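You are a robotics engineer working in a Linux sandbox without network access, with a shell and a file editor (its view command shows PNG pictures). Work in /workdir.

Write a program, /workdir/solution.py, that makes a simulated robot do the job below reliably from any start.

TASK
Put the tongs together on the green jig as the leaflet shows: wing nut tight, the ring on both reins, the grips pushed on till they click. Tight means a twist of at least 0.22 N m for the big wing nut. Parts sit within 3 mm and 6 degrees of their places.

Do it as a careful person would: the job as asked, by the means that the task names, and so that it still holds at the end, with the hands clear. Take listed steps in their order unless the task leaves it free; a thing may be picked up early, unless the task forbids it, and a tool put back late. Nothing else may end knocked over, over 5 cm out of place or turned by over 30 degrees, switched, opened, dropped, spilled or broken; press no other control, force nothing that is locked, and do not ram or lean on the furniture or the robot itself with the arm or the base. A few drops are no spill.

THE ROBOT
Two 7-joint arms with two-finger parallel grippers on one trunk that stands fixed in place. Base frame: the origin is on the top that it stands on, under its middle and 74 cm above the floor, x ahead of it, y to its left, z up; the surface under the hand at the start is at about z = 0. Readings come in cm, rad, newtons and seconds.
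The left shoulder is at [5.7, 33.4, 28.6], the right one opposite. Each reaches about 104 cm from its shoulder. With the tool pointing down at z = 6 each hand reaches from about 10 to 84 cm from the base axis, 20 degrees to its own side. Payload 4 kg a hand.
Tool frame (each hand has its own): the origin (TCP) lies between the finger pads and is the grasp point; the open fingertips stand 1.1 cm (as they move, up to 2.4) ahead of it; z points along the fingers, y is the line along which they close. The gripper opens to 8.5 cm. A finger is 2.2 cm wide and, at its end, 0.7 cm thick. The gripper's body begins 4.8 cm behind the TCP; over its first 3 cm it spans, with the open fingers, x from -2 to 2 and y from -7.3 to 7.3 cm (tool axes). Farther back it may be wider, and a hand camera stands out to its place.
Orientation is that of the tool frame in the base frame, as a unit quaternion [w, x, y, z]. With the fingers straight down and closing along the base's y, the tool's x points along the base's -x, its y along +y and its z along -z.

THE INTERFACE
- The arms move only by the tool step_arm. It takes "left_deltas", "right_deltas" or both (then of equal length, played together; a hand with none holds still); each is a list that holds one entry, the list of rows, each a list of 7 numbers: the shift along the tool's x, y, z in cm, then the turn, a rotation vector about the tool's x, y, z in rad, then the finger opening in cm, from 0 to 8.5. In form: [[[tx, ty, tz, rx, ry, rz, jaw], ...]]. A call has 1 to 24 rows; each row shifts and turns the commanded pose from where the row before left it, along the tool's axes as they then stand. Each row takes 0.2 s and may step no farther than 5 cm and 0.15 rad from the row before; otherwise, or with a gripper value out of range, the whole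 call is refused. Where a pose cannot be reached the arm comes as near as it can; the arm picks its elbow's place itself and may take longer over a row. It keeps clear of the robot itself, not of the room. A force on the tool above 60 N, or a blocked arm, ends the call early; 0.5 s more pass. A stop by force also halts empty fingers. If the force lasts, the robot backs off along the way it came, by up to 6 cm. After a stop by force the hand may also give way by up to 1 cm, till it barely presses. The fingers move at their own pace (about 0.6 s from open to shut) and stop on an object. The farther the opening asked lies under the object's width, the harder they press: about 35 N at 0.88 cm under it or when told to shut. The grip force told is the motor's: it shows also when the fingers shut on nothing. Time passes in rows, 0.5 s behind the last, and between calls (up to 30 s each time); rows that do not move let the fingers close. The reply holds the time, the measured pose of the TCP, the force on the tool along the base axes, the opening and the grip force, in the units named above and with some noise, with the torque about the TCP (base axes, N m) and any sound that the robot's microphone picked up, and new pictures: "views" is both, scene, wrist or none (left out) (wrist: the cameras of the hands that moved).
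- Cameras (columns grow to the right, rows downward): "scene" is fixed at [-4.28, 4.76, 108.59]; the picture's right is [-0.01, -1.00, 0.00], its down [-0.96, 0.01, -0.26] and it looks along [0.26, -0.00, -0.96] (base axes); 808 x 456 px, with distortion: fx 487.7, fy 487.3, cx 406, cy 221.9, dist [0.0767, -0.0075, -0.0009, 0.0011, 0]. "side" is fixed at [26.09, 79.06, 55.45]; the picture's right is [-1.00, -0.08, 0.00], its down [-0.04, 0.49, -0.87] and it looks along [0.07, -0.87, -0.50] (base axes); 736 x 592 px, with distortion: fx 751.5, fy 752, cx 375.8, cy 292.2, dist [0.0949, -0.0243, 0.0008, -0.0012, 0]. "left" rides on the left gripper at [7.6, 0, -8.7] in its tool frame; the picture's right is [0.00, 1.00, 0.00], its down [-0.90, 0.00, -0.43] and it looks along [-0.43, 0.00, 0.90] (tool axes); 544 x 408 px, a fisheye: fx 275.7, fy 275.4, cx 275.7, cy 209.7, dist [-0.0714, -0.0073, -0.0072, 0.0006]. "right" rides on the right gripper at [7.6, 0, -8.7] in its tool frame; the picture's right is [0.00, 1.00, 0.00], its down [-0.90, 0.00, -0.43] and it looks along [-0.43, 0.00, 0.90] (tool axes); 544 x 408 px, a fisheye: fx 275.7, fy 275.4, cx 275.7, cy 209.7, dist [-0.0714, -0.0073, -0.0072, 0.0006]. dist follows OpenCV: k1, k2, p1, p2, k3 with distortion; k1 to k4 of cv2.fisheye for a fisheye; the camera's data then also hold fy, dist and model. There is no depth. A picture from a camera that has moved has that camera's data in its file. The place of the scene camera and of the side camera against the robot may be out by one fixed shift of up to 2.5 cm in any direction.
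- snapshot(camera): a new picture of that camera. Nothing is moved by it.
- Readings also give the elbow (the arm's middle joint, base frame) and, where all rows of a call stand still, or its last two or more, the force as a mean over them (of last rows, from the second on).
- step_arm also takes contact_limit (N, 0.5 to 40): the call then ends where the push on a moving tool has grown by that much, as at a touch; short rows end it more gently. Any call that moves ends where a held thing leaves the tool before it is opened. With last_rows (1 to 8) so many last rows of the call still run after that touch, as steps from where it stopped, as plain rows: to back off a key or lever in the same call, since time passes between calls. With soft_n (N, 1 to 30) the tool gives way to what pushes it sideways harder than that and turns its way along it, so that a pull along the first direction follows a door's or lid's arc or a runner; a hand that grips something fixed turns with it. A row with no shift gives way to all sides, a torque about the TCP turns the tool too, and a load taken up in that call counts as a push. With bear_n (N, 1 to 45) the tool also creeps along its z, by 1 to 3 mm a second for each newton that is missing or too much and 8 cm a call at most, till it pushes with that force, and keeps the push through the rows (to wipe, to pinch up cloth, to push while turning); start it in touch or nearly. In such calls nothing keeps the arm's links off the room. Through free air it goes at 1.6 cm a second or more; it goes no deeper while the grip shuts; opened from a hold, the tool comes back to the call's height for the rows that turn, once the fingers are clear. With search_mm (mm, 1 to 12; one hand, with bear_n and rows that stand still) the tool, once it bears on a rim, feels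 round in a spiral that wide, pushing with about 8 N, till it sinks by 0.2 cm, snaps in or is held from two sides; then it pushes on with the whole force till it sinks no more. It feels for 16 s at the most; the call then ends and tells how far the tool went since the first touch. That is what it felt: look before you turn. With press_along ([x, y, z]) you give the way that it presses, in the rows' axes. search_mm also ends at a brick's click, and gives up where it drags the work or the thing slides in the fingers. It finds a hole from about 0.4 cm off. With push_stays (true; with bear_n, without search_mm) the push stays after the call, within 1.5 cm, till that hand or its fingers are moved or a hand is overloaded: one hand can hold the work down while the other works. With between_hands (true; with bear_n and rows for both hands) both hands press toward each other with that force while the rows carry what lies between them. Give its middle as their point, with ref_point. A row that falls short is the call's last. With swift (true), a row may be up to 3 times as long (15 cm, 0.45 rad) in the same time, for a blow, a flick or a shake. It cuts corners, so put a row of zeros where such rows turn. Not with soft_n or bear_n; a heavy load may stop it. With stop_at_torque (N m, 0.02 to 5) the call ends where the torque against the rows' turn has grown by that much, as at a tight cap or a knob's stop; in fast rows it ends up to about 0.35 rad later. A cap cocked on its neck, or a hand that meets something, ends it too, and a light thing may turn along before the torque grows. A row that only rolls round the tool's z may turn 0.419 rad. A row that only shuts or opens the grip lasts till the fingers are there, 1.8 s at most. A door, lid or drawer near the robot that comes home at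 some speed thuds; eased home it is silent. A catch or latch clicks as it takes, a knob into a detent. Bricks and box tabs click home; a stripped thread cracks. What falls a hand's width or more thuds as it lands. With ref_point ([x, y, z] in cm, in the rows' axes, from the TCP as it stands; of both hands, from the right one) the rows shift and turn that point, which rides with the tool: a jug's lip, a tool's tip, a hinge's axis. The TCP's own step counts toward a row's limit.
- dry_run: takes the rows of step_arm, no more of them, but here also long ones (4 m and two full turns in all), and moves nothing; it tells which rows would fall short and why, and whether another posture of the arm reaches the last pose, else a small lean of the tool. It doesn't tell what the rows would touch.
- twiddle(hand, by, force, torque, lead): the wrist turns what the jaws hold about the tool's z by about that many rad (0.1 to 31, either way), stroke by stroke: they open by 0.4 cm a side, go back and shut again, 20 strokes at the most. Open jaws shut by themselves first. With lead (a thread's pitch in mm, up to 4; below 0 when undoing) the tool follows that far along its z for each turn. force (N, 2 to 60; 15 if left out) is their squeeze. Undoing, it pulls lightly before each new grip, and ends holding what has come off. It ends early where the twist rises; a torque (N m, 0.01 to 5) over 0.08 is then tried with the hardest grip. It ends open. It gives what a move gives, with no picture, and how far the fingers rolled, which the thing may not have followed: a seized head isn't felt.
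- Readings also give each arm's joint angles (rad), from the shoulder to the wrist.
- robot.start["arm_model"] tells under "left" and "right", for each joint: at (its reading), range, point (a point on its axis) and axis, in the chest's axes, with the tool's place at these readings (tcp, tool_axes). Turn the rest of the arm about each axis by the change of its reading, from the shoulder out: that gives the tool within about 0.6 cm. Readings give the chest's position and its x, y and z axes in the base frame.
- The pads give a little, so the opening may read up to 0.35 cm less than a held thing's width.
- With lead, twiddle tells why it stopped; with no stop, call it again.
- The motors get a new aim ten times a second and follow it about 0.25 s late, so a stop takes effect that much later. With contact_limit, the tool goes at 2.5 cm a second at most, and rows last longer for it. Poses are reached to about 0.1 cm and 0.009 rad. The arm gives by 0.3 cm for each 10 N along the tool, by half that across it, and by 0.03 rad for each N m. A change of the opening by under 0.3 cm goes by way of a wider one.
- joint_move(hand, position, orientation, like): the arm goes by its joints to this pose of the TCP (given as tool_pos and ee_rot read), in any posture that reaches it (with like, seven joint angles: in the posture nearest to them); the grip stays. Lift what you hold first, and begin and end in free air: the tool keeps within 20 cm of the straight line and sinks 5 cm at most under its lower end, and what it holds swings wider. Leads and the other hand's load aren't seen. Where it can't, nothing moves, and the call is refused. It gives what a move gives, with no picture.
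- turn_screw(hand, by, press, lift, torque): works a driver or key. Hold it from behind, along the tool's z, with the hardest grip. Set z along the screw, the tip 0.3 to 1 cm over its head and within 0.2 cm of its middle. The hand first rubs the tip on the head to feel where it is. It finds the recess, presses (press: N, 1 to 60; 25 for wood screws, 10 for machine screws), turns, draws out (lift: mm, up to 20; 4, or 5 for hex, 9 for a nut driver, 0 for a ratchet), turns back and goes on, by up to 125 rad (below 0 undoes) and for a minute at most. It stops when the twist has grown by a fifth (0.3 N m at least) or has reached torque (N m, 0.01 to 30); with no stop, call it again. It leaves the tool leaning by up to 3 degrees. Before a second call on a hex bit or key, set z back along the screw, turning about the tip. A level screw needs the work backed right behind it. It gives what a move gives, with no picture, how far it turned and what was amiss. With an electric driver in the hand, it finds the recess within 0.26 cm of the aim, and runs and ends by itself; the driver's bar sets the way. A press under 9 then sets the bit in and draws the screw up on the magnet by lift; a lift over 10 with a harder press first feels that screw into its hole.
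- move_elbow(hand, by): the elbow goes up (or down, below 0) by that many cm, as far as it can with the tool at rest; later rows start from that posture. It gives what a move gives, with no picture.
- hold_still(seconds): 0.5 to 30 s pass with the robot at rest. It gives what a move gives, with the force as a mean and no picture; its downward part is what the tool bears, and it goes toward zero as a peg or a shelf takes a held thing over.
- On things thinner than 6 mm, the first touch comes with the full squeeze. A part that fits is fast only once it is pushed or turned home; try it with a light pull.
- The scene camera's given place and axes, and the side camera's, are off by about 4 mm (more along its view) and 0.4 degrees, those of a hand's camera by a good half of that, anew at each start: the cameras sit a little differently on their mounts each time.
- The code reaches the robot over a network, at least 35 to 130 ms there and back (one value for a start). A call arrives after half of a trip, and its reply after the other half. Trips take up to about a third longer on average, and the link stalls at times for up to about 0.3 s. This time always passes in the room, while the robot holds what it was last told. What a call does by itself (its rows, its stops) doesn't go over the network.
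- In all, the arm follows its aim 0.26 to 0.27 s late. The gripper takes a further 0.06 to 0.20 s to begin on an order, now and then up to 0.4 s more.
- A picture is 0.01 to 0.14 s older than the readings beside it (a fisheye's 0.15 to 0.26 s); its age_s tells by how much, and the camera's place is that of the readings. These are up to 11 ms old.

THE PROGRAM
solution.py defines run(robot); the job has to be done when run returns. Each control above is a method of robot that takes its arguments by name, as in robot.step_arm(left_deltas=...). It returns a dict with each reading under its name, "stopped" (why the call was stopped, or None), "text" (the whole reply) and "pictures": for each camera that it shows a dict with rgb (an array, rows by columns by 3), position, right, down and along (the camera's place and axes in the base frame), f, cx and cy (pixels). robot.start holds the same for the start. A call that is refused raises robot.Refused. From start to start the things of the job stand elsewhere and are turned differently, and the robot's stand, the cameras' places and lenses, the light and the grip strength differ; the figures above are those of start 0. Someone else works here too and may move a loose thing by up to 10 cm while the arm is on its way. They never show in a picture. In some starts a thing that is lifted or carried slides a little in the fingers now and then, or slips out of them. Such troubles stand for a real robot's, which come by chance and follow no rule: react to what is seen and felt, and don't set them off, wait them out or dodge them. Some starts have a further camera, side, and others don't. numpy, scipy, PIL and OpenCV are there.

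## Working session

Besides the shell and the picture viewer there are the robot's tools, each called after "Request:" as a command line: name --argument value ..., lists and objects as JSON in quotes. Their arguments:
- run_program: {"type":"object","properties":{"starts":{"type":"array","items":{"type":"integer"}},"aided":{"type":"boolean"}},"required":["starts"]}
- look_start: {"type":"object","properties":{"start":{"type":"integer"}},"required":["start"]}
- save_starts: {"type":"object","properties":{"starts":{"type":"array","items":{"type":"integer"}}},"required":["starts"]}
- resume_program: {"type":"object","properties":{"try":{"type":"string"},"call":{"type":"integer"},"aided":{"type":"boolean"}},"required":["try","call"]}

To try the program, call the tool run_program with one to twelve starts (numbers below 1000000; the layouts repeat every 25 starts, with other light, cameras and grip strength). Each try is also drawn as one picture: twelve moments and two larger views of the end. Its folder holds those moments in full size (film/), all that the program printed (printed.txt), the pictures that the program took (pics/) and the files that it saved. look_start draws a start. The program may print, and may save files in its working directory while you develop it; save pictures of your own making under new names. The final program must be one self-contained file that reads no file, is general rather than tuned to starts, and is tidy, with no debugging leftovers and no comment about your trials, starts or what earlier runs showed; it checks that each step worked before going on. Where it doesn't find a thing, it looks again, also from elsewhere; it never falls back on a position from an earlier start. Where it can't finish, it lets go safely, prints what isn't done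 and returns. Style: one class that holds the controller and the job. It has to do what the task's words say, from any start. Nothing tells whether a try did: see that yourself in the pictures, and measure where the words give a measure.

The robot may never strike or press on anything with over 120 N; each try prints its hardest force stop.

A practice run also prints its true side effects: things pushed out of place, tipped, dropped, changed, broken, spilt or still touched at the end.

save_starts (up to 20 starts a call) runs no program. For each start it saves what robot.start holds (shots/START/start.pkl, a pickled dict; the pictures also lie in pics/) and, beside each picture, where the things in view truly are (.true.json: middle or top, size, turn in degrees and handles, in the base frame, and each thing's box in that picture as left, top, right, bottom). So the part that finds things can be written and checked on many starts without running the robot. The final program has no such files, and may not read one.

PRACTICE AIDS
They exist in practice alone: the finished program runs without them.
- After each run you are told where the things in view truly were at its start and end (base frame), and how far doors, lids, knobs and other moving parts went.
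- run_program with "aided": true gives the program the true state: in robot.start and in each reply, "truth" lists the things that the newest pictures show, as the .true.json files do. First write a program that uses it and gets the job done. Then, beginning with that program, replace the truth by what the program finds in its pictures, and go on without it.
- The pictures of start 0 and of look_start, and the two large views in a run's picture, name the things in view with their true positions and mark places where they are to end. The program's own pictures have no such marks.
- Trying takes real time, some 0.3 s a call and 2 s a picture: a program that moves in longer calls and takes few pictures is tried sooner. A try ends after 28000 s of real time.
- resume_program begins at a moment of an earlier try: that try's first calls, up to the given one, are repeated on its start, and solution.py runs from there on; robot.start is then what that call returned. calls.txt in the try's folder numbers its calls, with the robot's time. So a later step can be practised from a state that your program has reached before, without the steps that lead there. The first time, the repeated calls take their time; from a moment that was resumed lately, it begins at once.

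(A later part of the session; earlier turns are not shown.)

```bash
cd /workdir; cat src/a_head.py src/a_tables.py src/b_arm.py
```

```text
"""Put the tongs together on the green jig.

Lengths are in cm, angles in rad, forces in N. Poses are 4 x 4 matrices. The jig's frame has its origin
on the table under the bolt's pocket and its x axis along the reins.
"""
from functools import lru_cache
from itertools import chain, islice, product
from operator import attrgetter
from types import SimpleNamespace as Record

import cv2
import numpy as np
from numpy.linalg import inv, norm
from scipy.ndimage import distance_transform_edt
from scipy.optimize import least_squares
from scipy.spatial import ConvexHull
from scipy.spatial.transform import Rotation

PI = np.pi
DEGREE = PI / 180
UP = np.array([0.0, 0.0, 1.0])
FLIP = np.diag([-1.0, 1.0, -1.0, 1.0])

# Mean and spread of log(red / green), log(green / blue) and log(brightness), relative to the table.
COLOURS = {
    "table": ((0.0, 0.0, -0.1), (0.035, 0.06, 0.3)),
    "green": ((-0.58, -0.1, -0.45), (0.12, 0.08, 0.42)),
    "brown": ((0.13, 0.05, -0.5), (0.045, 0.08, 0.3)),
    "orange": ((0.29, 0.26, -0.35), (0.08, 0.13, 0.35)),
    "brass": ((0.08, 0.58, -0.3), (0.07, 0.24, 0.45)),
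    "steel": ((-0.13, -0.27, -0.1), (0.05, 0.09, 0.4)),
    "black": ((-0.11, -0.26, -0.95), (0.07, 0.11, 0.33)),
    "paper": ((-0.14, -0.23, 0.4), (0.03, 0.05, 0.22)),
}


# ---------------------------------------------------------------------------------------------- geometry

def pose(position=(0, 0, 0), turn=(0, 0, 0)):
    """A pose from a position and a rotation vector."""
    matrix = np.eye(4)
    matrix[:3, :3] = cv2.Rodrigues(np.array(turn, float))[0]
    matrix[:3, 3] = position
    return matrix


def level(position, yaw=0.0):
    return pose(position, yaw * UP)


def raised(frame, height):
    return pose(height * UP) @ frame


def moved(frame, points):
    return points @ frame[:3, :3].T + frame[:3, 3]


def turn_of(frame):
    return Rotation.from_matrix(frame[:3, :3]).as_rotvec()


def apart(first, second):
    """The distance and the angle between two poses."""
    return norm(first[:3, 3] - second[:3, 3]), norm(turn_of(inv(first) @ second))


def box(x0, x1, y0, y1, z0, z1):
    return np.array(list(product((x0, x1), (y0, y1), (z0, z1))), float)


def lathe(profile, at=(0, 0), sides=20):
    """Corners of an upright turned body; the profile lists heights and radii (across the flats)."""
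    angles = (np.arange(sides) + 0.5) * 2 * PI / sides
    unit = np.c_[np.cos(angles), np.sin(angles)] / np.cos(PI / sides)
    return np.array([[*(at + radius * way), height] for height, radius in profile for way in unit])


def rod(*sections, sides=8):
    """Corners of a bar that runs along x through sections (x, y, z, radius)."""
    return np.vstack([lathe([(x, radius)], (y, z), sides)[:, [2, 0, 1]] for x, y, z, radius in sections])


def extruded(section, half, axis):
    return np.vstack([np.insert(np.array(section, float), axis, side, axis=1) for side in (-half, half)])


def shape(pieces, spacing=0.3, yaws=(0, 2 * PI), cell=0.25):
    """A thing made of convex pieces (corners, colour), with points along its edges.

    A piece of colour "any" is traced by its edges alone; one without a colour only takes up room.
    The thing is looked for on a grid of this cell size, within this range of yaws.
    """
    solids, edges, colours = [], [], []
    for corners, colour in pieces:
        hull = ConvexHull(corners)
        low, high = corners.min(0), corners.max(0)
        planes = np.vstack([hull.equations, np.c_[np.eye(3), -high], np.c_[-np.eye(3), low]])
        solids.append(Record(planes=np.unique(planes.round(5), axis=0), colour=colour,
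                             centre=(low + high) / 2, radius=norm(high - low) / 2))
        for face, corner in product(range(len(hull.simplices)), range(3)):
            other = hull.neighbors[face, corner]
            normals = hull.equations[[face, other], :3]
            if other > face and normals[0] @ normals[1] < 0.9995:
                a, b = corners[np.delete(hull.simplices[face], corner)]
                count = int(norm(b - a) / spacing) + 1
                edges += [[a + (b - a) * (k + 0.5) / count, (b - a) / count, *normals] for k in range(count)]
                colours += [colour or ""] * count
    edges = np.array(edges)
    return Record(solids=solids, points=edges[:, 0], steps=edges[:, 1], normals=edges[:, 2:],
                  colours=np.array(colours), radius=norm(edges[:, 0], axis=1).max(),
                  low=edges[:, 0].min(0), high=edges[:, 0].max(0), yaws=yaws, cell=cell)


def fingertip(opening):
    """How far the fingertips stand ahead of the TCP."""
    return 1.1 + 0.92 * (np.sqrt(5.715 ** 2 - (opening / 2 - 0.49) ** 2) - 4.3)


@lru_cache(None)
def hand_shape(opening):
    gap, end = opening / 2, fingertip(opening)
    pad = [(gap, end), (gap + 0.7, end), (gap + 1.0, end - 0.8), (gap + 1.0, end - 3.8), (gap, end - 3.8)]
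    swing = 0.6 - np.arcsin((gap - 0.49) / 5.715)
    y, z = 3.06 + 3.17 * np.cos(swing), -8.35 + 3.17 * np.sin(swing)
    links = [(gap + 0.1, end - 4.1), (gap + 0.8, end - 3.7), (gap + 2.8, end - 4.4), (gap + 3.1, end - 5.2),
             (y + 0.7, z + 0.3), (y + 0.5, z - 0.6), (3.0, -9.2), (0.6, -8.0)]
    pieces = [extruded(section, half, 0) * (1, side, 1)
              for section, half in ((pad, 1.1), (links, 1.95)) for side in (-1, 1)]
    pieces += [box(-2, 2, -3.6, 3.6, -9, -4.9), lathe([(-6.2, 2.0), (-8.0, 3.8), (-11.0, 4.5), (-31.0, 4.6)], sides=8),
               box(4, 9.8, -1.7, 1.7, -12.5, -7.4), box(-7, -3, -2, 2, -14, -8.5), box(3, 8.4, -4.7, 4.7, -16, -12.5)]
    return shape([(corners, None) for corners in pieces], spacing=0.5)


def tong_half(side):
    rein = [(1.3, -0.55, -0.55, 0.45), (2.7, -1.1, -0.38, 0.56), (4.9, -1.73, 0, 0.55), (8.3, -2.32, 0, 0.5),
            (19.75, -2.32, 0, 0.44)]
    pieces = [(lathe([(-0.97, 1.65), (-0.13, 1.65)]), "steel"), (lathe([(-0.97, 0.55), (-0.13, 0.55)]), "any"),
              (box(-7.45, -2.2, 0.21, 1.0, -0.97, 0.97), "steel"), (box(-2.4, -1, 0.21, 1.0, -0.97, -0.13), None),
              (rod((19.7, -2.32, 0, 0.33), (23.3, -2.32, 0, 0.31), (23.8, -2.32, 0, 0.15)), "steel")]
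    pieces += [(rod(a, b), "steel") for a, b in zip(rein, rein[1:])]
    return shape([(corners * (1, side, side), colour) for corners, colour in pieces], cell=0.35)


def washer(radius, colour):
    return shape([(lathe([(0, radius), (0.23, radius)]), colour), (lathe([(0, 0.54), (0.23, 0.54)]), "any")],
                 yaws=(0, 0))


SHANK = lathe([(0.68, 0.49), (4.15, 0.49), (4.3, 0.38)], sides=16)
WING = extruded([(0.7, 0.25), (1.1, 0.2), (1.75, 0.75), (2.3, 1.5), (2.25, 1.9), (1.9, 2.15), (1.55, 2.0),
                 (0.7, 0.85)], 0.17, 1)
RING = extruded([(y * a, z * b) for y, z in ((3.25, 0.45), (3.1, 0.8), (2.75, 0.95))
                 for a, b in product((-1, 1), repeat=2)], 0.7, 0)
GRIP = shape([(rod((-3.05, 0, 0, 0.88), (-2.4, 0, 0, 1.1), (3.75, 0, 0, 1.1), (4.25, 0, 0, 0.8)), "orange"),
              (rod((-4.25, 0, 0, 0.9), (-3.05, 0, 0, 0.9), sides=16), "brass")])
SHAPES = {
    "leaflet": shape([(extruded([(-9.65, 0), (-9.4, 0), (5.5, 26.35), (5.25, 26.5)], 21, 0), "paper"),
                      (extruded([(-9.0, 0), (9.65, 0), (5.3, 25.4)], 21, 0), None)],
                     spacing=1.0, yaws=(-0.75 * PI, -0.25 * PI), cell=0.6),
    "jig": shape([(box(-4.95, 15.97, -4.95, 4.95, 0, 0.65), "green"), (box(-2, 2, -2, 2, 0.65, 3.36), "green"),
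                  (box(-2, 2, -2, 2, 3.36, 3.85), "steel"), (box(-0.97, 0.97, -0.97, 0.97, 3.8, 3.86), "any"),
                  (box(12.55, 14.5, -3.66, 3.66, 0.65, 4.48), "green")]
                 + [(box(12.55, 14.5, y - 0.4, y + 0.4, 4.4, 5.6), None) for y in (-3.2, -1.4, 1.4, 3.2)]
                 + [(lathe([(0.65, 0.58), (1.15, 0.58)], at, 6), "any") for at in product((-3.7, 10), (-3.82, 3.82))],
                 spacing=0.4, cell=0.5),
    "rest": shape([(box(-12.5, 12.5, -6, 6, 0, 0.6), None)]
                  + [(box(x - 0.8, x + 0.8, -6, 6, 0.6, top), None) for x, top in ((-11.4, 1.6), (4.1, 2.1), (11.4, 2.1))],
                  spacing=0.5),
    "peg board": shape([(box(-5.5, 5.5, -2.5, 2.5, 0, 0.8), "brown")]
                       + [(lathe([(0.8, 0.7), (2.2, 0.7)], (x, 0), 8), None) for x in (-3, 3)], yaws=(0, PI)),
    "bolt": shape([(box(-0.85, 0.85, -0.85, 0.85, 0, 0.68), "black"), (SHANK, "steel")], spacing=0.2, yaws=(0, PI / 2)),
    "shank": shape([(SHANK.clip((-1, -1, 0.9)), "steel")], spacing=0.2),
    "lower half": tong_half(1),
    "upper half": tong_half(-1),
    "brass washer": washer(1.3, "brass"),
    "steel washer": washer(1.17, "steel"),
    "wing nut": shape([(lathe([(0, 0.9), (1.0, 0.86)]), "steel"), (lathe([(0.9, 0.5), (1.01, 0.5)]), "any"),
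                       (WING, "steel"), (WING * (-1, 1, 1), "steel")], spacing=0.2, yaws=(0, PI)),
    "ring": shape([(RING, "black"), (box(-0.7, 0.7, -2.92, 2.92, -0.62, 0.62), "any")], yaws=(0, PI)),
    "first grip": GRIP,
    "second grip": GRIP,
}
TRUNK = shape([(corners, None) for corners in (
    lathe([(0, 4.7), (6.3, 4.7), (9, 3)], sides=12), box(-10, 7.2, -2.4, 2.4, 8.7, 10.4),
    np.vstack([box(-1, 3, -2, 2, 9, 10), box(-22, -18, -2, 2, 69, 70)]))], spacing=0.8)


def gap_between(first, first_pose, second, second_pose, enough):
    """The distance between two things, up to `enough`; below zero where they overlap."""
    gap = enough
    for a, b, relative in ((first, second, inv(second_pose) @ first_pose),
                           (second, first, inv(first_pose) @ second_pose)):
        points = moved(relative, a.points)
        points = points[((points > b.low - gap) & (points < b.high + gap)).all(1)]
        for solid in b.solids if len(points) else ():
            near = points[((points - solid.centre) ** 2).sum(1) < (solid.radius + gap) ** 2]
            if len(near):
                gap = min(gap, (near @ solid.planes[:, :3].T + solid.planes[:, 3]).max(1).min())
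    return gap


def clearance(thing, frame, others):
    """The least distance from a thing to others (shape, pose, margin), less their margins."""
    return min(gap_between(thing, frame, other, place, margin + 3) - margin for other, place, margin in others)


def lowest(thing, frame):
    return (thing.points @ frame[2, :3]).min() + frame[2, 3]


def on_table(thing, frame):
    return raised(frame, -lowest(thing, frame))


def laid_down(thing, frame, topples):
    """The nearest pose in which a thing rests on the table, upright or toppled to either side in one of these ways."""
    tops = [UP] + [lying[2, :3] * (side, side, 1) for lying in topples for side in (1, -1)]
    top = max((frame[:3, :3] @ top for top in tops), key=lambda top: top[2])
    axis, middle = np.cross(top, UP) + 1e-9 * frame[:3, 0], pose(moved(frame, (thing.low + thing.high) / 2))
    turn = pose(turn=axis / norm(axis) * np.arccos(np.clip(top[2], -1, 1)))
    return on_table(thing, middle @ turn @ inv(middle) @ frame)


def way_up(out, height, step):
    """Shifts, a step apart, on the way that goes sideways by the shift `out` and then up."""
    count = int(norm(out[:3, 3]) / step + 0.9)
    return ([pose(out[:3, 3] * (k + 1) / count) for k in range(count)]
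            + [raised(out, rise) for rise in np.arange(step, height + 0.01, step)])


def overhang(tool):
    """A cost for a hand that reaches out over the side of the worktop, where there may be a wall."""
    sideways = moved(tool, hand_shape(8.5).points)[:, 1]
    return max(WORKTOP[0, 1] - sideways.min(), sideways.max() - WORKTOP[1, 1], 0) / 2


def hidden(points, eye, things):
    """Which points are hidden from the eye by things (shape, pose, margin)."""
    result = np.zeros(len(points), bool)
    for thing, frame, margin in things:
        local, lens = moved(inv(frame), points), moved(inv(frame), eye)
        ways = lens - local
        lengths = (ways ** 2).sum(1)
        for solid in thing.solids:
            normals, offsets = solid.planes[:, :3], solid.planes[:, 3] - margin
            if (normals @ lens + offsets).max() < 0:
                continue
            offset = local - solid.centre
            along = np.clip(-(offset * ways).sum(1) / lengths, 0, 1)
            near = ((offset + along[:, None] * ways) ** 2).sum(1) < (solid.radius + 2 * abs(margin)) ** 2
            near = np.flatnonzero(near & ~result)
            slope = ways[near] @ normals.T + 1e-9
            cross = -(local[near] @ normals.T + offsets) / slope
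            result[near] = (np.where(slope < 0, cross, 0).max(1, initial=0)
                            < np.where(slope > 0, cross, 1).min(1, initial=1))
    return result


def plan_view(thing, frame, count=110):
    """Points (position, colour, weight) that a thing covers from above, and points just beside it."""
    cell, size = thing.cell / 2, int(thing.radius / thing.cell) * 2 + 14
    grid = np.stack(np.meshgrid(*[np.arange(-size, size + 1) * cell] * 2), -1)
    top, bottom = np.full(grid.shape[:2], -99.0), np.full(grid.shape[:2], 99.0)
    colours = np.full(grid.shape[:2], "", "U8")
    for solid in (solid for solid in thing.solids if solid.colour):
        normals = solid.planes[:, :3] @ frame[:3, :3].T + 1e-7 * UP
        heights = -(grid @ normals[:, :2].T + solid.planes[:, 3]) / normals[:, 2]
        high, low = heights[..., normals[:, 2] > 0].min(-1), heights[..., normals[:, 2] < 0].max(-1)
        over = (low < high) & (high > top - 1e-3)
        top[over], colours[over] = high[over], solid.colour
        bottom = np.where(low < high, np.minimum(bottom, low), bottom)
    away, nearest = distance_transform_edt(top == -99, return_indices=True)
    samples, random = [], np.random.default_rng(0)
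    areas = {colour: np.sum(colours == colour) for colour in COLOURS if colour in colours}
    for colour, area in areas.items():
        share = np.sqrt(area) / np.sqrt(list(areas.values())).sum()
        beside = (away >= 4) & (away <= 7) & (colours[tuple(nearest)] == colour)
        for region, heights, sign in ((colours == colour, top, 1), (beside, ((top + bottom) / 2)[tuple(nearest)], -1)):
            region &= heights < 10
            spots = random.permutation(np.c_[grid[region], heights[region]])[:int(count * share) + 1]
            samples += [(spot, colour, sign * share / len(spots)) for spot in spots]
    return samples


# ---------------------------------------------------------------------------------------------- pictures

def project(view, points, camera=None):
    """Pixel positions of points; those out of the lens's field land far outside the picture."""
    local = moved(inv(view.camera if camera is None else camera), points)
    x, y, z = local[..., 0], local[..., 1], local[..., 2]
    off_axis = np.hypot(x, y) + 1e-9
    angle = np.arctan2(off_axis, z)
    if view.fisheye:
        scale = angle * np.polyval([*view.lens[::-1], 1], angle ** 2) / off_axis
        x, y = x * scale, y * scale
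    else:
        k1, k2, p1, p2, k3 = view.lens
        x, y = x / np.maximum(z, 0.1), y / np.maximum(z, 0.1)
        square = x * x + y * y
< truncated lines 301-407 >
...topples], yaws=yaws, force=force,
                  feel=feel, short=short, drop=drop)


def rein_holds(side):
    return (holds((4.3, 1.56 * side, 0), [90 + 16 * side], 1.16, 0.9)
            + holds((6.6, 2.03 * side, 0), [90 + 10 * side], 1.1, 0.9, 0.8)
            + holds((9.5, 2.32 * side, 0), [90], 1.0, 0.35, 2.5)
            + holds((0, 0, 0.55 * side), [60, 90, 120], 3.3, 0.4, 2.0, mounts=False)
            + holds((-3.4, -0.6 * side, 0), [90], 0.8, 0.8, 3.0, mounts=False)
            + holds((12.5, 2.32 * side, 0), [90], 0.95, 0.6, 3.5, mounts=False))


AROUND = range(0, 180, 30)
NUT_HOLDS = (holds((0, 0, 0.6), [90], 1.75, 0.45) + holds((0, 0, 1.6), [0], 4.6, 0.8, 1.0, mounts=False)
             + [hold for end in (-1.8, 1.8) for hold in holds((end, 0, 1.6), [90], 0.34, 0.6, 1.5, mounts=False)])
RING_HOLDS = (holds((0, 0, 0), [90], 6.6, 0.65) + holds((0, 0, 0), [90], 6.6, 0.15, 1.5)
              + [hold for end in (0, -2, 2) for hold in holds((0, end, 0.6), [0], 1.4, 0.7, abs(end) / 2, False)])
GRIP_HOLDS = [hold for along in (0, -1.2, 1.6) for depth in (0.75, 0.25)
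              for hold in holds((along, 0, 0), [90], 2.2, depth, 0.5 * abs(along) + 2 * (0.75 - depth))]
WASHER = dict(rests=2.2, holder="peg board", topples=[(0, 0, 0)], yaws=12, force=3, feel=True, drop=1.2)
HALF = dict(rests=2.58, topples=[(0, 0, 0), (180, 0, 0)], feel=True)
PARTS = {
    "bolt": part((0, 0, 3.38), (0, 0, 1.8), holds((0, 0, 2.4), AROUND, 0.96, 1.0),
                 topples=[(0, 96, 0)], yaws=4, feel=True, short=0.24),
    "lower half": part((0, 0, 5.08), (0, 0, 4.8), rein_holds(-1), **HALF),
    "brass washer": part((0, 0, 4.95), (0, 0, 3.9), holds((0, 0, 0.12), AROUND, 2.6, 0.02, sink=0.4), **WASHER),
    "upper half": part((0, 0, 5.08), (0, 0, 3.8), rein_holds(1), **HALF),
    "steel washer": part((0, 0, 6.05), (0, 0, 2.8), holds((0, 0, 0.12), AROUND, 2.34, 0.02, sink=0.4), **WASHER),
    "wing nut": part((0, 0, 7.2), (0, 0, 1.7), NUT_HOLDS, topples=[(92, 0, 0), (119, 0, 0)], yaws=12, force=3),
    "ring": part((17.1, 0, 5.05), (8.6, 0, 0), RING_HOLDS, rests=0.97, topples=[(0, 90, 0)], yaws=2, force=8),
    "first grip": part((24.08, 2.32, 5.08), (5, 0, 0), GRIP_HOLDS, rests=1.1, force=14),
    "second grip": part((24.08, -2.32, 5.08), (5, 0, 0), GRIP_HOLDS, rests=1.1, force=14),
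}
ON_REST = {"lower half": pose((-6.4, -2.2, 2.58)), "upper half": pose((-6.4, 2.2, 2.58))}
NUT_DOWN = 6.3
NUT_TORQUE = 0.45
NUT_STROKES = 9
NUDGES = [(0, 0), (0, 0), (0.15, 0), (-0.15, 0), (0, 0.15), (0, -0.15), (0.2, 0.2), (-0.2, -0.2)]

WORKTOP = np.array([(2.0, -70.0), (76.0, 57.0)])
CAMERA_PLACE = np.array([7.6, 0, -8.65])
SAFE_HEIGHT = 10.0
TILTS = np.array([0, -15, 15, -30, 30, -45, 45, -60, 60]) * DEGREE

# How well a thing's edges and colours must match a picture.
PLAUSIBLE, LIKELY, CERTAIN = 0.44, 0.56, 0.69
UNSEEN = Record(pose=np.eye(4), quality=0.0, seen=0.0)
quality = attrgetter("quality")

# Expected spreads of a pose: shifts along, and turns about, the axes x, y and z.
FIXED = (0, 0, 0, 0, 0, 0)
ON_TABLE = (1.0, 1.0, 0, 0, 0, 0.3)
ANYHOW = (1.0, 1.0, 0.3, 0.1, 0.1, 0.3)
TUMBLED = (1.0, 1.0, 1.0, 0.3, 0.3, 0.3)
IN_SEAT = (0.3, 0.3, 0.1, 0.03, 0.03, 0.05)
SLID = (0, 0.02, 0.3, 0, 0, 0)
SWUNG = (0, 0.02, 0.3, 0.005, 0.08, 0.02)
HAND_MOUNT = (0.3, 0.3, 0.3, 0.006, 0.006, 0.006)
SCENE_MOUNT = (1.5, 1.5, 1.5, 0.004, 0.004, 0.004)


class TongsJob:
    """The controller of both arms and the steps of the job. A setback is raised as a RuntimeError."""

    def __init__(self, robot):
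        self.robot, self.reading = robot, robot.start
        self.arms = {side: self.read_arm(side) for side in ("right", "left")}
        self.places, self.mountings, self.table_colours = {}, {}, {}
        self.mounted, self.strayed, self.mirages, self.tried, self.strokes = set(), set(), [], [], 0

    # ------------------------------------------------------------------------------------------ the arms

    def read_arm(self, side):
        model, chest = self.reading["arm_model"][side], pose(self.reading["chest position"])
        chest[:3, :3] = np.transpose(self.reading["chest axes"])
        home = pose(model["tcp"])
        home[:3, :3] = Rotation.from_matrix(np.transpose(model["tool_axes"])).as_matrix()
        axes, points = np.array(model["axis"]) @ chest[:3, :3].T, moved(chest, np.array(model["point"]))
        shoulder, sign = np.array([*points[0, :2], points[1, 2]]), 1 if side == "left" else -1
        arm = Record(side=side, sign=sign, zero=np.array(model["at"]), home=chest @ home, points=points,
                     axes=axes / norm(axes, axis=1)[:, None], limits=np.array(model["range"]), shoulder=shoulder,
                     base=shape([(lathe([(0, 5), (35, 6.5)], shoulder[:2], 8), None)], spacing=1.0),
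                     wrist=np.array([0, 0, moved(inv(chest @ home), points[5])[2]]),
                     parking=level((35, 43 * sign, 30), PI) @ FLIP, postures={},
                     jaw=round(min(self.reading[side + "_gripper_width"], 8.5), 1), load=None, way_out=None)
        arm.aim = self.tool(arm)
        return arm

    def sense(self, arm, name):
        return np.array(self.reading[f"{arm.side}_{name}"], float)

    def tool(self, arm):
        """The measured pose of the TCP."""
        frame = pose(self.sense(arm, "tool_pos"))
        frame[:3, :3] = Rotation.from_quat(np.roll(self.sense(arm, "ee_rot"), -1)).as_matrix()
        return frame

    def hand(self, arm):
        return hand_shape(round(float(np.clip(self.sense(arm, "gripper_width"), 0, 8.5)), 1))

    def held(self, arm):
        return self.tool(arm) @ inv(arm.load.grasp)

    @staticmethod
    def linkage(arm, joints):
        """The tool's pose and the points and axes of the joints at these joint angles."""
        frame, points, axes = np.eye(4), [], []
        for point, axis, angle in zip(arm.points, arm.axes, joints - arm.zero):
            points.append(moved(frame, point))
            axes.append(frame[:3, :3] @ axis)
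            step = pose(turn=axis * angle)
            step[:3, 3] = point - step[:3, :3] @ point
            frame = frame @ step
        return frame @ arm.home, np.array(points), np.array(axes)

    def solve(self, arm, frame, swing):
        """Joint angles for a tool pose, with the elbow swung outward by this angle; None if there are none."""
        way = moved(frame, arm.wrist) - arm.shoulder
        across = np.cross(UP, way)
        across = moved(pose(turn=-swing * arm.sign * way / norm(way)), across / norm(across))
        joints = np.array([-arm.sign * np.arctan2(way[1], way[0]), 0.7, 0, 1.7, 0, 0.8, 0])
        tool, _, axes = self.linkage(arm, joints)
        joints[6] = turn_of(inv(tool) @ frame)[2] * np.sign(axes[6] @ tool[:3, 2])
        for _ in range(30):
            tool, points, axes = self.linkage(arm, joints)
            error = np.r_[(frame - tool)[:3, 3] / 30, turn_of(frame @ inv(tool)), (arm.shoulder - points[3]) @ across / 30]
            if np.abs(error).max() < 1e-3:
                return (joints + PI) % (2 * PI) - PI
            slopes = np.vstack([np.cross(axes, tool[:3, 3] - points).T / 30, axes.T,
                                np.cross(axes, points[3] - points) @ across / 30 * (np.arange(7) < 3)])
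            change = slopes.T @ np.linalg.solve(slopes @ slopes.T + 1e-3 * np.eye(7), error)
            joints = joints + change * min(1, 0.5 / np.abs(change).max())
        return None

    def posture(self, arm, frame):
        """The handiest joint angles for a tool pose and their cost, which is infinite out of reach."""
        key = (frame.round(2) + 0.0).tobytes()
        if key not in arm.postures:
            best, reach = Record(joints=None, cost=np.inf), norm(moved(frame, arm.wrist) - arm.shoulder)
            for swing in (0.25, 0, 0.5, -0.25, 0.75) if 25 < reach < 71.5 else ():
                joints = self.solve(arm, frame, swing) if abs(swing - 0.25) < best.cost else None
                if joints is not None:
                    slack = np.minimum(joints - arm.limits[:, 0], arm.limits[:, 1] - joints)
                    cost = abs(swing - 0.25) + 6 * np.maximum((0.5, 0.2, 0.4, 0.2, 0.4, 0.3, 0.5) - slack, 0).sum()
                    if (slack > (0.1, 0.1, 0.1, 0.04, 0.1, 0.1, 0.2)).all() and cost < best.cost:
                        best = Record(joints=joints, cost=cost)
            arm.postures[key] = Record(joints=best.joints, cost=best.cost + max(reach - 62, 0) / 5)
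        return arm.postures[key]

    # ------------------------------------------------------------------------------------------ moving

    def order(self, arm, control, yielding=False, **arguments):
        """Make a call that moves an arm. Only a `yielding` one may be stopped or end off its aim."""
        self.reading = getattr(self.robot, control)(**arguments)
        stopped, astray = self.reading["stopped"], apart(self.tool(arm), arm.aim)[0] > 0.7
        if stopped or astray or "bear_n" in arguments:
            arm.aim = self.tool(arm)
        if arm.load and ("left the tool" in (stopped or "") or self.sense(arm, "grip_force") < 5
                         or self.sense(arm, "gripper_width") < max(arm.load.width - 0.6, arm.load.width / 2)):
            name = arm.load.name
            self.let_go(arm)
            self.places[name] = raised(self.places[name], min(4.5 - lowest(SHAPES[name], self.places[name]), 0))
            raise RuntimeError(f"the {name} has left the fingers")
        if (stopped or astray) and not yielding:
            raise RuntimeError(f"the {arm.side} hand did not get where it was sent ({stopped})")
        return bool(stopped)

    def step(self, arm, shifts, **options):
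        """Play rows of shifts and turns; they are rounded as the robot rounds them, without adding up errors."""
        grain = np.repeat((0.01, 0.0001), 3)
        shifts = np.diff(np.round(np.cumsum(shifts, axis=0) / grain), axis=0, prepend=0) * grain
        rows = [[*shift, float(arm.jaw)] for shift in shifts.tolist()]
        return self.order(arm, "step_arm", bool(set(options) - {"views"}), **{arm.side + "_deltas": [rows]}, **options)

    def move(self, arm, frame, pace=2.0, **options):
        """Take the tool straight to a pose, `pace` cm a row; tells whether a touch ended the way early."""
        shift, turn = (inv(arm.aim) @ frame)[:3, 3], turn_of(inv(arm.aim) @ frame)
        count = int(max(norm(shift) / pace, norm(turn) / 0.12)) + 1
        if count > 24:
            halfway = arm.aim @ pose(shift / 2, turn / 2)
            return self.move(arm, halfway, pace, **options) or self.move(arm, frame, pace, **options)
        arm.aim = frame
        return self.step(arm, [np.r_[moved(pose(turn=-turn * row / count), shift), turn] / count
                               for row in range(count)], **options)

    def roll(self, arm, angle, **options):
        """Turn the tool about its own axis; tells whether it was stopped."""
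        count = int(abs(angle) / 0.33) + 1
        arm.aim = arm.aim @ pose(turn=angle * UP)
        return self.step(arm, [(0, 0, 0, 0, 0, angle / count)] * count, **options)

    def set_jaw(self, arm, opening):
        arm.jaw = opening
        self.step(arm, np.zeros((2, 6)))

    def overhead(self, frame, load=None):
        """A tool pose raised till the hand and its load are above the work."""
        bottom = lowest(hand_shape(0.0), frame)
        if load:
            bottom = min(bottom, lowest(SHAPES[load.name], frame @ inv(load.grasp)))
        return raised(frame, max(SAFE_HEIGHT - bottom, 0))

    def rise(self, arm):
        """Go up into free air, first backing out if the hand has slid in under something."""
        if arm.way_out is not None:
            way_out, arm.way_out = arm.way_out, None
            self.move(arm, raised(arm.aim, 0.2), contact_limit=10)
            self.move(arm, raised(way_out, 0.2), pace=0.4, contact_limit=10)
        top = self.overhead(arm.aim, arm.load)
        if apart(top, arm.aim)[0] > 0.6:
            self.move(arm, top, pace=1.5)

    def obstacles(self, places, but=(), arm=None):
        """What a hand has to keep away from, as (shape, pose, margin)."""
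        things = [(SHAPES[name], frame, 0.4 * (name == "leaflet")) for name, frame in places.items() if name not in but]
        things += [(TRUNK, np.eye(4), 0.7)] + [(other.base, np.eye(4), 1.5) for other in self.arms.values()]
        return things + [(hand_shape(8.5), other.parking, 4.0) for other in self.arms.values() if arm and other is not arm]

    def way_is_free(self, arm, route):
        """Whether the hand and its load stay clear while the joints take them through these poses."""
        things = [(thing, frame, margin / 2) for thing, frame, margin in self.obstacles(self.places, arm=arm)]
        stations = [self.sense(arm, "joint angles")] + [self.posture(arm, stop).joints for stop in route]
        if any(joints is None for joints in stations):
            return False

        def room(joints):
            tool = self.linkage(arm, joints)[0]
            movers = [(self.hand(arm), tool)]
            movers += [(SHAPES[arm.load.name], tool @ inv(arm.load.grasp))] if arm.load else []
            return min(min(lowest(*mover) - SAFE_HEIGHT + 3.4, clearance(*mover, things)) for mover in movers)

        needed = min(1.0, room(stations[0]) - 0.1, room(stations[-1]) - 0.1)
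        return all(room(joints) > needed for start, end in zip(stations, stations[1:])
                   for joints in np.linspace(start, end, int(np.abs(end - start).max() / 0.1) + 3)[1:-1])

    def swing(self, arm, frame):
        """Go by the joints to a pose; tells whether the robot knew a way."""
        before, arm.aim = arm.aim, frame
        try:
            self.order(arm, "joint_move", hand=arm.side, position=frame[:3, 3].tolist(),
                       orientation=np.roll(Rotation.from_matrix(frame[:3, :3]).as_quat(), 1).tolist(),
                       like=self.posture(arm, frame).joints.tolist())
        except self.robot.Refused:
            arm.aim = before
        return arm.aim is frame

    def travel(self, arm, frame):
        """Go up, and by the joints to a pose in free air. The other arm makes room first."""
        for other in self.arms.values():
            if other is not arm and frame is not arm.parking:
                self.park(other)
        self.rise(arm)
        hub = level((36, 20 * arm.sign, 30), PI) @ FLIP
        for before, detour, after in ((0, 0, 0), (0, 0, 6), (6, 0, 6), (0, 1, 0), (12, 1, 0), (12, 1, 12)):
            route = ([raised(arm.aim, before)] * (before > 0) + [hub] * detour
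                     + [raised(frame, after)] * (after > 0) + [frame])
            if arm.aim is frame or (self.way_is_free(arm, route) and all(self.swing(arm, stop) for stop in route)):
                return
        raise RuntimeError(f"the {arm.side} hand has no free way")

    def park(self, arm):
        if apart(arm.aim, arm.parking)[0] > 1:
            self.travel(arm, arm.parking)
```

```bash
cd /workdir; sed -n 295,370p src/a_head.py; sed -n 1,36p src/a_tables.py
```

```text
        scale = angle * np.polyval([*view.lens[::-1], 1], angle ** 2) / off_axis
        x, y = x * scale, y * scale
    else:
        k1, k2, p1, p2, k3 = view.lens
        x, y = x / np.maximum(z, 0.1), y / np.maximum(z, 0.1)
        square = x * x + y * y
        scale = np.polyval([k3, k2, k1, 1], square)
        x, y = (x * scale + 2 * p1 * x * y + p2 * (square + 2 * x * x),
                y * scale + p1 * (square + 2 * y * y) + 2 * p2 * x * y)
    return np.where(angle[..., None] < 1.1, np.stack([x, y], -1) * view.focal + view.centre, -999.0)


def in_picture(view, pixels):
    inside = ((pixels > 4) & (pixels < np.array(view.rgb.shape[1::-1]) - 5)).all(-1)
    return inside & (norm(pixels - view.centre, axis=-1) < (255 if view.fisheye else np.inf))


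def lookup(image, pixels):
    return cv2.remap(image, pixels.astype(np.float32), None, cv2.INTER_LINEAR)


def colour_shares(rgb, table):
    """For each colour, how likely each pixel is to show it, given the colour of the table."""
    logs = np.log(cv2.GaussianBlur(rgb, (0, 0), 0.6) + 4) - np.log(table + 4)
    tones = np.dstack([logs[..., 0] - logs[..., 1], logs[..., 1] - logs[..., 2], logs.mean(2)])
    odds = {colour: ((1 + (((tones - mean) / spread) ** 2).sum(2) / 8) ** -5.5 / np.prod(spread)).astype(np.float32)
            for colour, (mean, spread) in COLOURS.items()}
    odds["table"] *= 3
    total = sum(odds.values())
    shares = {colour: value / total for colour, value in odds.items()}
    shares["steel"], shares["paper"] = (shares["steel"] + shares["paper"] + 0.5 * shares["black"],
                                        shares["paper"] + 0.5 * shares["steel"])
    return shares


def trace(view, thing, frame, others, reach):
    """Match the visible edges of a thing with edges in the picture, up to `reach` pixels away."""
    eye = view.camera[:3, 3]
    facing = np.einsum("ijk,ik->ij", thing.normals, moved(inv(frame), eye) - thing.points) > 0
    sharp = (thing.normals[:, 0] * thing.normals[:, 1]).sum(1) < 0.5
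    outline = facing[:, 0] != facing[:, 1]
    index = np.flatnonzero((outline | (facing.all(1) & sharp)) & (thing.colours != ""))
    points = moved(frame, thing.points[index])
    seen = in_picture(view, project(view, points)) & ~hidden(points, eye, [(thing, frame, -0.04), *others])
    expected, index = len(index), index[seen]
    if len(index) < 8:
        return None
    local = thing.points[index]
    pixels, ahead, out = (project(view, moved(frame, local + step))
                          for step in (0, thing.steps[index], 0.05 * thing.normals[index].sum(1)))
    length = norm(ahead - pixels, axis=1) + 1e-9
    across = (ahead - pixels)[:, ::-1] * (1, -1) / length[:, None]
    across *= np.where(((out - pixels) * across).sum(1) < 0, -1, 1)[:, None]
    offsets = np.arange(-reach - 2, reach + 2.1, 0.5)
    lines = pixels[:, None] + offsets[:, None] * across[:, None]
    tones, share = lookup(view.tones, lines), np.zeros(lines.shape[:2])
    for colour in set(thing.colours[index]) & set(COLOURS):
        chosen = thing.colours[index] == colour
        share[chosen] = lookup(view.shares[colour], lines[chosen])
    slope = 0.4 * norm(tones[:, 4:] - tones[:, :-4], axis=2) / (tones[..., 0].mean(1, keepdims=True) + 20)
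    before, strength, after = slope[:, 1:-3], slope[:, 2:-2], slope[:, 3:-1]
    contrast = (share[:, :-8] + share[:, 1:-7] - share[:, 7:-1] - share[:, 8:]) / 2
    peaks = strength * (strength >= np.maximum(before, after))
    merit = np.sqrt(peaks) * (0.6 + np.maximum(contrast, -0.3)) * np.exp(-0.5 * (offsets[4:-4] / reach) ** 2)
    best = np.arange(len(index)), merit.argmax(1)
    bend = np.maximum(2 * strength[best] - before[best] - after[best], 1e-6)
    shift = offsets[4:-4][best[1]] + np.clip(0.25 * (after[best] - before[best]) / bend, -0.25, 0.25)
    weight, tolerance = np.minimum(length / 3, 1), max(0.06 * view.focal[0] / norm(eye - frame[:3, 3]), 1)
    match = np.sqrt(np.clip((peaks[best] - 0.03) / 0.1, 0, 1)) * np.exp(-0.5 * (shift / tolerance) ** 2)
    rim = weight * outline[index] * np.isin(thing.colours[index], list(COLOURS))
    sides = -np.sign(offsets) * (np.abs(np.abs(offsets) - 2.5) < 0.6) / 3
    return Record(points=local, pixels=pixels + shift[:, None] * across, across=across, seen=len(index) / expected,
                  weight=np.sqrt(weight) * np.clip((peaks[best] - 0.04) / 0.16, 0, 1),
                  support=np.average(match, weights=weight), contrast=rim @ share @ sides / (rim.sum() + 1e-9))


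def holds(point, angles, width, depth, cost=0.0, mounts=True, sink=0.0):
    """Ways to grip a part at a point, closing along these angles, the fingertips `depth` past the point.

    A hold that `mounts` is good enough to put the part in its seat; the others only serve to move it.
    The fingers `sink` so much farther unless they touch what the part lies on.
    """
    return [Record(point=np.array(point), across=np.array([np.cos(angle), np.sin(angle), 0]), width=width, depth=depth,
                   opening=round(width + margin, 1), cost=cost + extra, mounts=mounts, sink=sink, rough=False)
            for angle in np.multiply(angles, DEGREE) for margin, extra in ((1.5, 0), (0.8, 0.7))]


def rough_holds(thing, frame):
    """Ways to close the fingers round a piece of a lying part from any side, where it may turn as they shut."""
    ways = []
    for angle, end, spare in product(np.arange(0, PI, 15 * DEGREE), (0, -1, 1), (0, 0.8)):
        heading = inv(frame) @ level((0, 0, 0), angle)
        cloud = moved(inv(heading), thing.points)
        length, bottom = np.ptp(cloud[:, 1]), cloud[:, 2].min() + spare
        middle = cloud[:, 1].min() + length / 2 + end * min(length / 2 - 0.3, 2.5)
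        piece = cloud[(np.abs(cloud[:, 1] - middle) < 1.3) & (cloud[:, 2] >= bottom)]
        if len(piece) and np.ptp(piece[:, 0]) < 7.6 and np.ptp(piece[:, 2]) > 0.6 * spare:
            (left, _, _), (right, _, top) = piece.min(0), piece.max(0)
            ways.append(Record(point=moved(heading, np.array([(left + right) / 2, middle, (bottom + top) / 2])),
                               across=heading[:3, 0], width=0.3, depth=(top - bottom) / 2, rough=True, mounts=False,
                               opening=round(right - left + 0.8, 1), cost=3 + abs(end) + spare, sink=0.0))
    return ways


def part(seat, entry, ways, rests=0.0, holder=None, topples=(), yaws=1, force=4.0, feel=False, short=0.5, drop=0.0):
    """A part: its seat in the jig's frame, the way back from there to where it enters, and its holds.

    It lies ready at the height `rests`, on its `holder`; `topples` are the turns, in degrees, that it may lie in
    after a fall. It fits at so many `yaws`, is pushed till it meets `force`, may have to `feel` for its hole,
    may seem to end up to `short` of its seat, and may be let go `drop` above it.
    """
    return Record(seat=np.array(seat, float), entry=np.array(entry, float), holds=ways, rests=rests, holder=holder,
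```

```bash
cd /workdir; cat src/c_see.py
```

```text
    # ------------------------------------------------------------------------------------------ seeing

    def robot_bodies(self, camera):
        """The parts of the robot, as things that hide the table from a camera."""
        margin = 0.5 if camera in (*self.arms, *self.mountings) else 2.0
        bodies = [(TRUNK, np.eye(4), margin)]
        for arm in self.arms.values():
            bodies += [(arm.base, np.eye(4), margin),
                       (self.hand(arm), self.tool(arm), 0.1 if camera == arm.side else margin)]
            if camera != arm.side:
                points = self.linkage(arm, self.sense(arm, "joint angles"))[1]
                ball = lathe([(-5, 2.5), (-2.5, 5), (2.5, 5), (5, 2.5)], sides=6)
                limbs = [(np.vstack([ball + a, ball + b]), None)
                         for a, b in ((arm.shoulder, points[3]), (points[3], points[5]))]
                bodies.append((shape(limbs, spacing=50), np.eye(4), margin))
        return bodies

    def bodies(self, but=(), margin=0.0):
        return [(SHAPES[name], frame, margin) for name, frame in self.places.items() if name not in but]

    def look(self, arm):
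        """The view of a hand's camera, placed by the readings of that hand."""
        self.step(arm, np.zeros((2, 6)), views="wrist")
        picture = self.reading["pictures"][arm.side]
        view = self.develop(arm.side, {**picture, "position": moved(self.tool(arm), CAMERA_PLACE)})
        view.tool = self.tool(arm)
        return view

    def overview(self):
        """The view of the scene camera, with both arms out of the way."""
        for arm in self.arms.values():
            self.park(arm)
        return self.develop("scene", self.robot.snapshot(camera="scene")["pictures"]["scene"])

    def develop(self, camera, picture):
        """Turn a picture into a view: its geometry, what hides parts of it, and its colour classes."""
        given = pose(picture["position"])
        given[:3, :3] = Rotation.from_matrix(np.c_[picture["right"], picture["down"], picture["along"]]).as_matrix()
        rgb = picture["rgb"].astype(np.float32)
        view = Record(name=camera, rgb=rgb, given=given, camera=given @ self.mountings.get(camera, np.eye(4)),
                      focal=np.array([picture["f"], picture["fy"]]), centre=np.array([picture["cx"], picture["cy"]]),
                      lens=np.array(picture["dist"]), fisheye=picture["model"] == "fisheye",
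                      robot=self.robot_bodies(camera),
                      tones=np.dstack([rgb.mean(2), 2.5 * (rgb[..., 0] - rgb[..., 1]), 2 * (rgb[..., 0] - rgb[..., 2])]))
        spots = np.mgrid[4:62:1.5, -55:55:1.5, 0:1].reshape(3, -1).T
        pixels = project(view, spots)
        spots, pixels = spots[in_picture(view, pixels)], pixels[in_picture(view, pixels)]
        bare = ~hidden(spots, view.camera[:3, 3], view.robot + self.bodies(margin=0.5))
        if bare.sum() > 40:
            nearness = norm(spots[bare] - view.camera[:3, 3], axis=1) ** -2.0
            chosen = np.random.default_rng(0).choice(pixels[bare], 600, p=nearness / nearness.sum())
            self.table_colours[camera] = np.median(lookup(rgb, chosen[None])[0], axis=0)
        view.shares = colour_shares(rgb, self.table_colours.get(camera, np.median(rgb, axis=(0, 1))))
        return view

    def proposals(self, view, name, lying, centre, reach, count=3):
        """Likely poses of a thing that lies as in the pose `lying`, by its colours, within reach of a centre."""
        thing = SHAPES[name]
        cell, eye = thing.cell, view.camera[:3, 3]
        low = np.maximum(np.subtract(centre[:2], reach), WORKTOP[0])
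        size = np.ceil((np.minimum(np.add(centre[:2], reach), WORKTOP[1]) - low) / cell).astype(int)
        if size.min() < 1:
            return []
        border = int(thing.radius / cell) + 8
        grid = np.moveaxis(np.indices(size + 2 * border), 0, -1) * cell + low - border * cell
        samples, layers = plan_view(thing, lying), {}
        sparse = np.insert(grid[::3, ::3], 2, max(lying[2, 3], name in self.strayed) + 0.4, axis=2)
        cover = view.robot + self.bodies((name,), 0.15 if view.fisheye else 0.4)
        free = in_picture(view, project(view, sparse))
        free[free] = ~hidden(sparse[free], eye, cover)
        free = cv2.resize(free.astype(np.float32), None, fx=3, fy=3)[1:, 1:]
        free = cv2.copyMakeBorder(free, 0, 1, 0, 1, cv2.BORDER_REPLICATE)[:grid.shape[0], :grid.shape[1]]
        keys = [(round((spot[2] + lying[2, 3]) / cell / 2) * cell * 2, colour) for spot, colour, _ in samples]
        for height, colour in set(keys):
            pixels = project(view, np.insert(grid, 2, height, axis=2))
            known = in_picture(view, pixels) * free
            layers[height, colour] = lookup(view.shares[colour], pixels) * known + np.float32(0.2) * (1 - known)
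        extent = max(norm(spot[:2]) for spot, _, _ in samples)
        first, last = thing.yaws if lying[2, 2] > 0.99 else (0, 2 * PI)
        yaws = np.linspace(first, last, int((last - first) * extent / cell / 3) + 1, endpoint=False)
        best, best_yaw = np.full(size, -1, np.float32), np.zeros(size)
        for yaw in yaws:
            score = np.zeros(size, np.float32)
            steps = np.round(moved(level((0, 0, 0), yaw), np.array([s[0] for s in samples])) / cell).astype(int) + border
            for (i, j, _), key, (_, _, weight) in zip(steps, keys, samples):
                score += np.float32(weight) * layers[key][i:i + size[0], j:j + size[1]]
            best_yaw[score > best] = yaw
            best = np.maximum(best, score)
        found, cells = [], grid[border:-border, border:-border]
        for frame in self.mirages:
            best[norm(cells - frame[:2, 3], axis=2) < 1.5] = -1
        for _ in range(count):
            top = np.unravel_index(best.argmax(), best.shape)
            found.append((float(best[top]), level([*cells[top], 0], best_yaw[top]) @ lying))
            best[norm(cells - cells[top], axis=2) < 6.5 * cell] = -1
        return found

    def fit(self, views, name, frame, freedom=ON_TABLE, axes=None, mounting=None, slack=0.5):
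        """Refine a thing's pose by its edges; `freedom` is the expected spread along and about `axes`.

        The edges may be `slack` cm off at first. With `mounting`, a spread of the same kind, the camera's
        seat on its mount is refined as well.
        """
        thing = SHAPES[name]
        axes = pose(frame[:3, 3]) if axes is None else axes
        spread = np.r_[freedom, np.zeros(6) if mounting is None else mounting]
        free, seat = spread > 0, inv(views[0].given) @ views[0].camera

        def unpack(values):
            change = np.zeros(12)
            change[free] = values * spread[free]
            return axes @ pose(change[:3], change[3:6]) @ inv(axes) @ frame, seat @ pose(change[6:9], change[9:])

        def misfit(values, traces):
            placed, seated = unpack(values)
            errors = np.concatenate([
                t.weight * ((project(view, moved(placed, t.points), view.camera if mounting is None
                                     else view.given @ seated) - t.pixels) * t.across).sum(1) for view, t in traces])
            return np.r_[np.sign(errors) * scale * np.sqrt(np.log1p((errors / scale) ** 2)), 0.7 * values]

        values, others = np.zeros(free.sum()), self.bodies((name,), -0.05)
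        widest = max(slack * view.focal[0] / apart(view.camera, frame)[0] for view in views)
        reaches = [reach for reach in (19, 13, 9) if reach < 1.2 * widest] + [6, 4, 2.5, 2]
        for step, reach in enumerate([*reaches, 2.5]):
            placed, seated = unpack(values)
            if mounting is not None:
                self.mountings[views[0].name] = seated
                for view in views:
                    view.camera = view.given @ seated
            traces = [(view, trace(view, thing, placed, view.robot + others, reach)) for view in views]
            traces, scale = [pair for pair in traces if pair[1]], reach / 4
            if not traces:
                return Record(pose=frame, quality=0.0, support=0.0, contrast=0.0, seen=0.0)
            if step < len(reaches) and free.any():
                values = least_squares(misfit, values, args=(traces,), max_nfev=8).x
        support, contrast, seen = np.mean([(t.support, t.contrast, t.seen) for _, t in traces], axis=0)
        return Record(pose=placed, quality=0.7 * support + 0.3 * contrast, support=support, contrast=contrast, seen=seen)

    def sighting(self, view, name, frame, slack=0.5):
        """A fit whose quality is marked down where the thing would be mostly hidden, or inside another."""
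        thing, strayed, way = SHAPES[name], name in self.strayed, (view.camera - frame)[:3, 3]
        others = self.bodies((name, "rest") if name in ON_REST and not strayed else (name,)) + [(TRUNK, np.eye(4), 0)]
        if strayed and not self.has_entered(name, frame):
            nearer = (pose(way * height / way[2]) @ frame for height in np.arange(0, 7, 0.2))
            frame = next((lifted for lifted in nearer if clearance(thing, lifted, others) > -0.15), frame)
        found = self.fit([view], name, frame, ANYHOW if strayed else ON_TABLE, slack=slack)
        found.quality *= np.sqrt(min(found.seen / 0.55, 1)) * (strayed or clearance(thing, found.pose, others) > -0.25)
        return found

    def spot(self, view, name, centre=(0, 0), reach=np.inf):
        """The best sighting of a thing in a view, within reach of a centre."""
        attitudes = [pose((0, 0, PARTS[name].rests if name in PARTS else 0))]
        if name in self.strayed:
            attitudes += [on_table(SHAPES[name], lying) for lying in PARTS[name].topples]
        proposals = [proposal for lying in attitudes for proposal in self.proposals(view, name, lying, centre, reach)]
        sightings = [self.sighting(view, name, frame)
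                     for score, frame in proposals if score > max(score for score, _ in proposals) - 0.2]
        return max(sightings, key=quality, default=UNSEEN)

    def note(self, name, frame):
        """Keep a thing's place; a tong half that lies on the rest also tells where the rest is."""
        self.places[name] = frame
        if name in ON_REST and name not in self.strayed:
            self.places["rest"] = frame @ inv(ON_REST[name])

    def lookouts(self):
        """Views of the table from the hands, at their parking places and then from elsewhere."""
        for x, y in ((35, 43), (38, 18), (22, 14)):
            for arm in self.arms.values():
                self.travel(arm, level((x, y * arm.sign, 30), PI) @ FLIP)
                yield self.look(arm)

    def find(self, name, views):
        """Look for a thing in these views, and from elsewhere if it is in none of them."""
        best, where = UNSEEN, ()
        if name in PARTS and PARTS[name].holder and name not in self.strayed:
            self.find(PARTS[name].holder, views)
            where = self.places[PARTS[name].holder][:3, 3], SHAPES[PARTS[name].holder].radius
        for count, view in enumerate(chain(views, self.lookouts()), 1):
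            best = max(best, self.spot(view, name, *where), key=quality)
            if best.quality > CERTAIN or (best.quality > LIKELY and count >= len(views)):
                break
        if best.quality < PLAUSIBLE:
            self.strayed |= {name} & set(PARTS)
            raise RuntimeError(f"the {name} is nowhere to be seen")
        self.note(name, best.pose)

    def track(self, view, name, needed, thorough=False):
        """Bring a thing's place up to date from a close view; gives the quality, or 0 short of what is `needed`."""
        best = max((self.sighting(view, name, self.places[name], slack) for slack in (0.3, 1.0)), key=quality)
        for reach, enough in ((2, 1.0 if thorough else LIKELY), (13, CERTAIN if thorough else PLAUSIBLE)):
            if best.quality < enough and (thorough or best.seen > 0.5):
                best = max(best, self.spot(view, name, self.places[name][:3, 3], reach), key=quality)
        if best.quality <= needed:
            return 0
        self.note(name, best.pose)
        return best.quality

    def look_at(self, name, views):
        """Take a close view of a part, from another side than these views."""
        point = moved(self.places[name], PARTS[name].holds[0].point)
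        things, options = self.obstacles(self.places), []
        for arm, yaw, tilt in product(self.arms.values(), np.arange(8) * PI / 4, TILTS[[0, 3, 4]]):
            tool = self.overhead(level(point, yaw) @ FLIP @ pose(turn=(0, tilt, 0)) @ pose((0, 0, -10)))
            cost = self.posture(arm, tool).cost + 3 * abs(tilt) + norm(point - arm.shoulder) / 15
            if cost < np.inf and clearance(hand_shape(8.5), tool, things) > 1.5:
                blind = hidden(point[None] + UP / 2, moved(tool, CAMERA_PLACE), self.bodies((name,)))[0]
                alike = sum(apart(view.tool, tool)[1] < 1.2 for view in views)
                options.append((cost + 5 * blind + 8 * alike + overhang(tool), arm, tool))
        if not options:
            raise RuntimeError(f"no hand gets near the {name}")
        _, arm, tool = min(options, key=lambda option: option[0])
        self.travel(arm, tool)
        arm.jaw = 8.5
        return self.look(arm)

    def triangulate(self, name, views, guesses):
        """Find from two views how a part lies, flat on the table or otherwise; tells whether they agree."""
        thing, frame, topples = SHAPES[name], self.places[name], PARTS[name].topples
        middle = pose((thing.low + thing.high) / 2)
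        free = max((self.fit(views, name, guess, ANYHOW, slack=slack) for guess in guesses for slack in (0.3, 0.8)),
                   key=quality)
        for turn in Rotation.create_group("O").as_rotvec():
            if free.quality < CERTAIN - 0.04 and any(abs(lying[2, 2]) < 0.9 for lying in topples):
                start = frame @ middle @ pose(turn=turn) @ inv(middle)
                free = max(free, self.fit(views, name, start, TUMBLED, slack=0.8), key=quality)
        flat = self.fit(views, name, laid_down(thing, free.pose, topples), slack=0.4)
        leans = clearance(thing, free.pose, self.bodies((name,)) + [(TRUNK, np.eye(4), 0)]) < 0.3
        if max(flat.quality, free.quality) > LIKELY - 0.05:
            self.places[name] = flat.pose if flat.quality > free.quality - (0.04 if leans else 0.15) else free.pose
            return True
        return False

    def make_out(self, name):
        """A close view in which a part has been found near its last known place, or None."""
        views, guesses, best = [], [], PLAUSIBLE - 0.06
        for _ in range(3):
            guesses.append(self.places[name])
            views.append(self.look_at(name, views))
            if name in self.strayed:
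                best = max(best, self.track(views[-1], name, best, thorough=True))
                if (len(views) > 1 and best > PLAUSIBLE - 0.06
                        and self.triangulate(name, views[-2:], [*guesses, self.places[name]])):
                    return views[-1]
            elif (self.track(views[-1], name, LIKELY - 0.06, thorough=True)
                  and apart(guesses[-1], self.places[name])[0] < 4):
                return views[-1]
        return None

    def inspect(self, name):
        """Take a close look at a part and at what is near it, wherever it may have got to."""
        self.mirages = []
        for _ in range(4):
            if view := self.make_out(name):
                self.mirages = []
                for other, frame in list(self.places.items()):
                    if other not in (name, "jig", "rest", *self.strayed) and gap_between(
                            SHAPES[name], self.places[name], SHAPES[other], frame, 9) < 9:
                        self.track(view, other, LIKELY)
                return
            self.mirages.append(self.places[name])
            self.find(name, [self.overview()])
        self.strayed.add(name)
        raise RuntimeError(f"the {name} cannot be made out")

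    def is_seated(self, name, views):
        """Whether a part is seen in its place, in these views or else from other sides."""
        before = self.places[name]
        seat = self.places[name] = min(self.seats(name), key=lambda seat: apart(seat, before)[1])
        for count in range(4):
            if count == len(views):
                views.append(self.look_at(name, views))
            found = self.fit([views[count]], "shank" if name == "bolt" else name, seat, IN_SEAT)
            distance, angle = apart(found.pose, seat)
            if found.quality > PLAUSIBLE and distance < 0.45 and angle < 6 * DEGREE:
                return True
        self.places[name] = before
        return False

    def calibrate(self, arm):
        """Find how a hand's camera sits on its mount, and where exactly the jig is, from views all round it."""
        views = []
        for along, height, yaw in ((8, 20, -PI / 2), (-1, 12, -PI / 2), (-2, 12, 0), (12, 13, PI / 2), (13, 12, PI)):
            tool = self.places["jig"] @ level((along, 0, height), yaw) @ FLIP
            if self.posture(arm, tool).cost < np.inf:
                self.travel(arm, tool)
                views.append(self.look(arm))
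        rough = self.spot(views[0], "jig", self.places["jig"][:3, 3], 6).pose
        found = self.fit(views, "jig", rough, mounting=HAND_MOUNT, slack=1.0)
        if found.quality < LIKELY:
            raise RuntimeError(f"the {arm.side} camera does not show the jig")
        self.places["jig"] = found.pose
```

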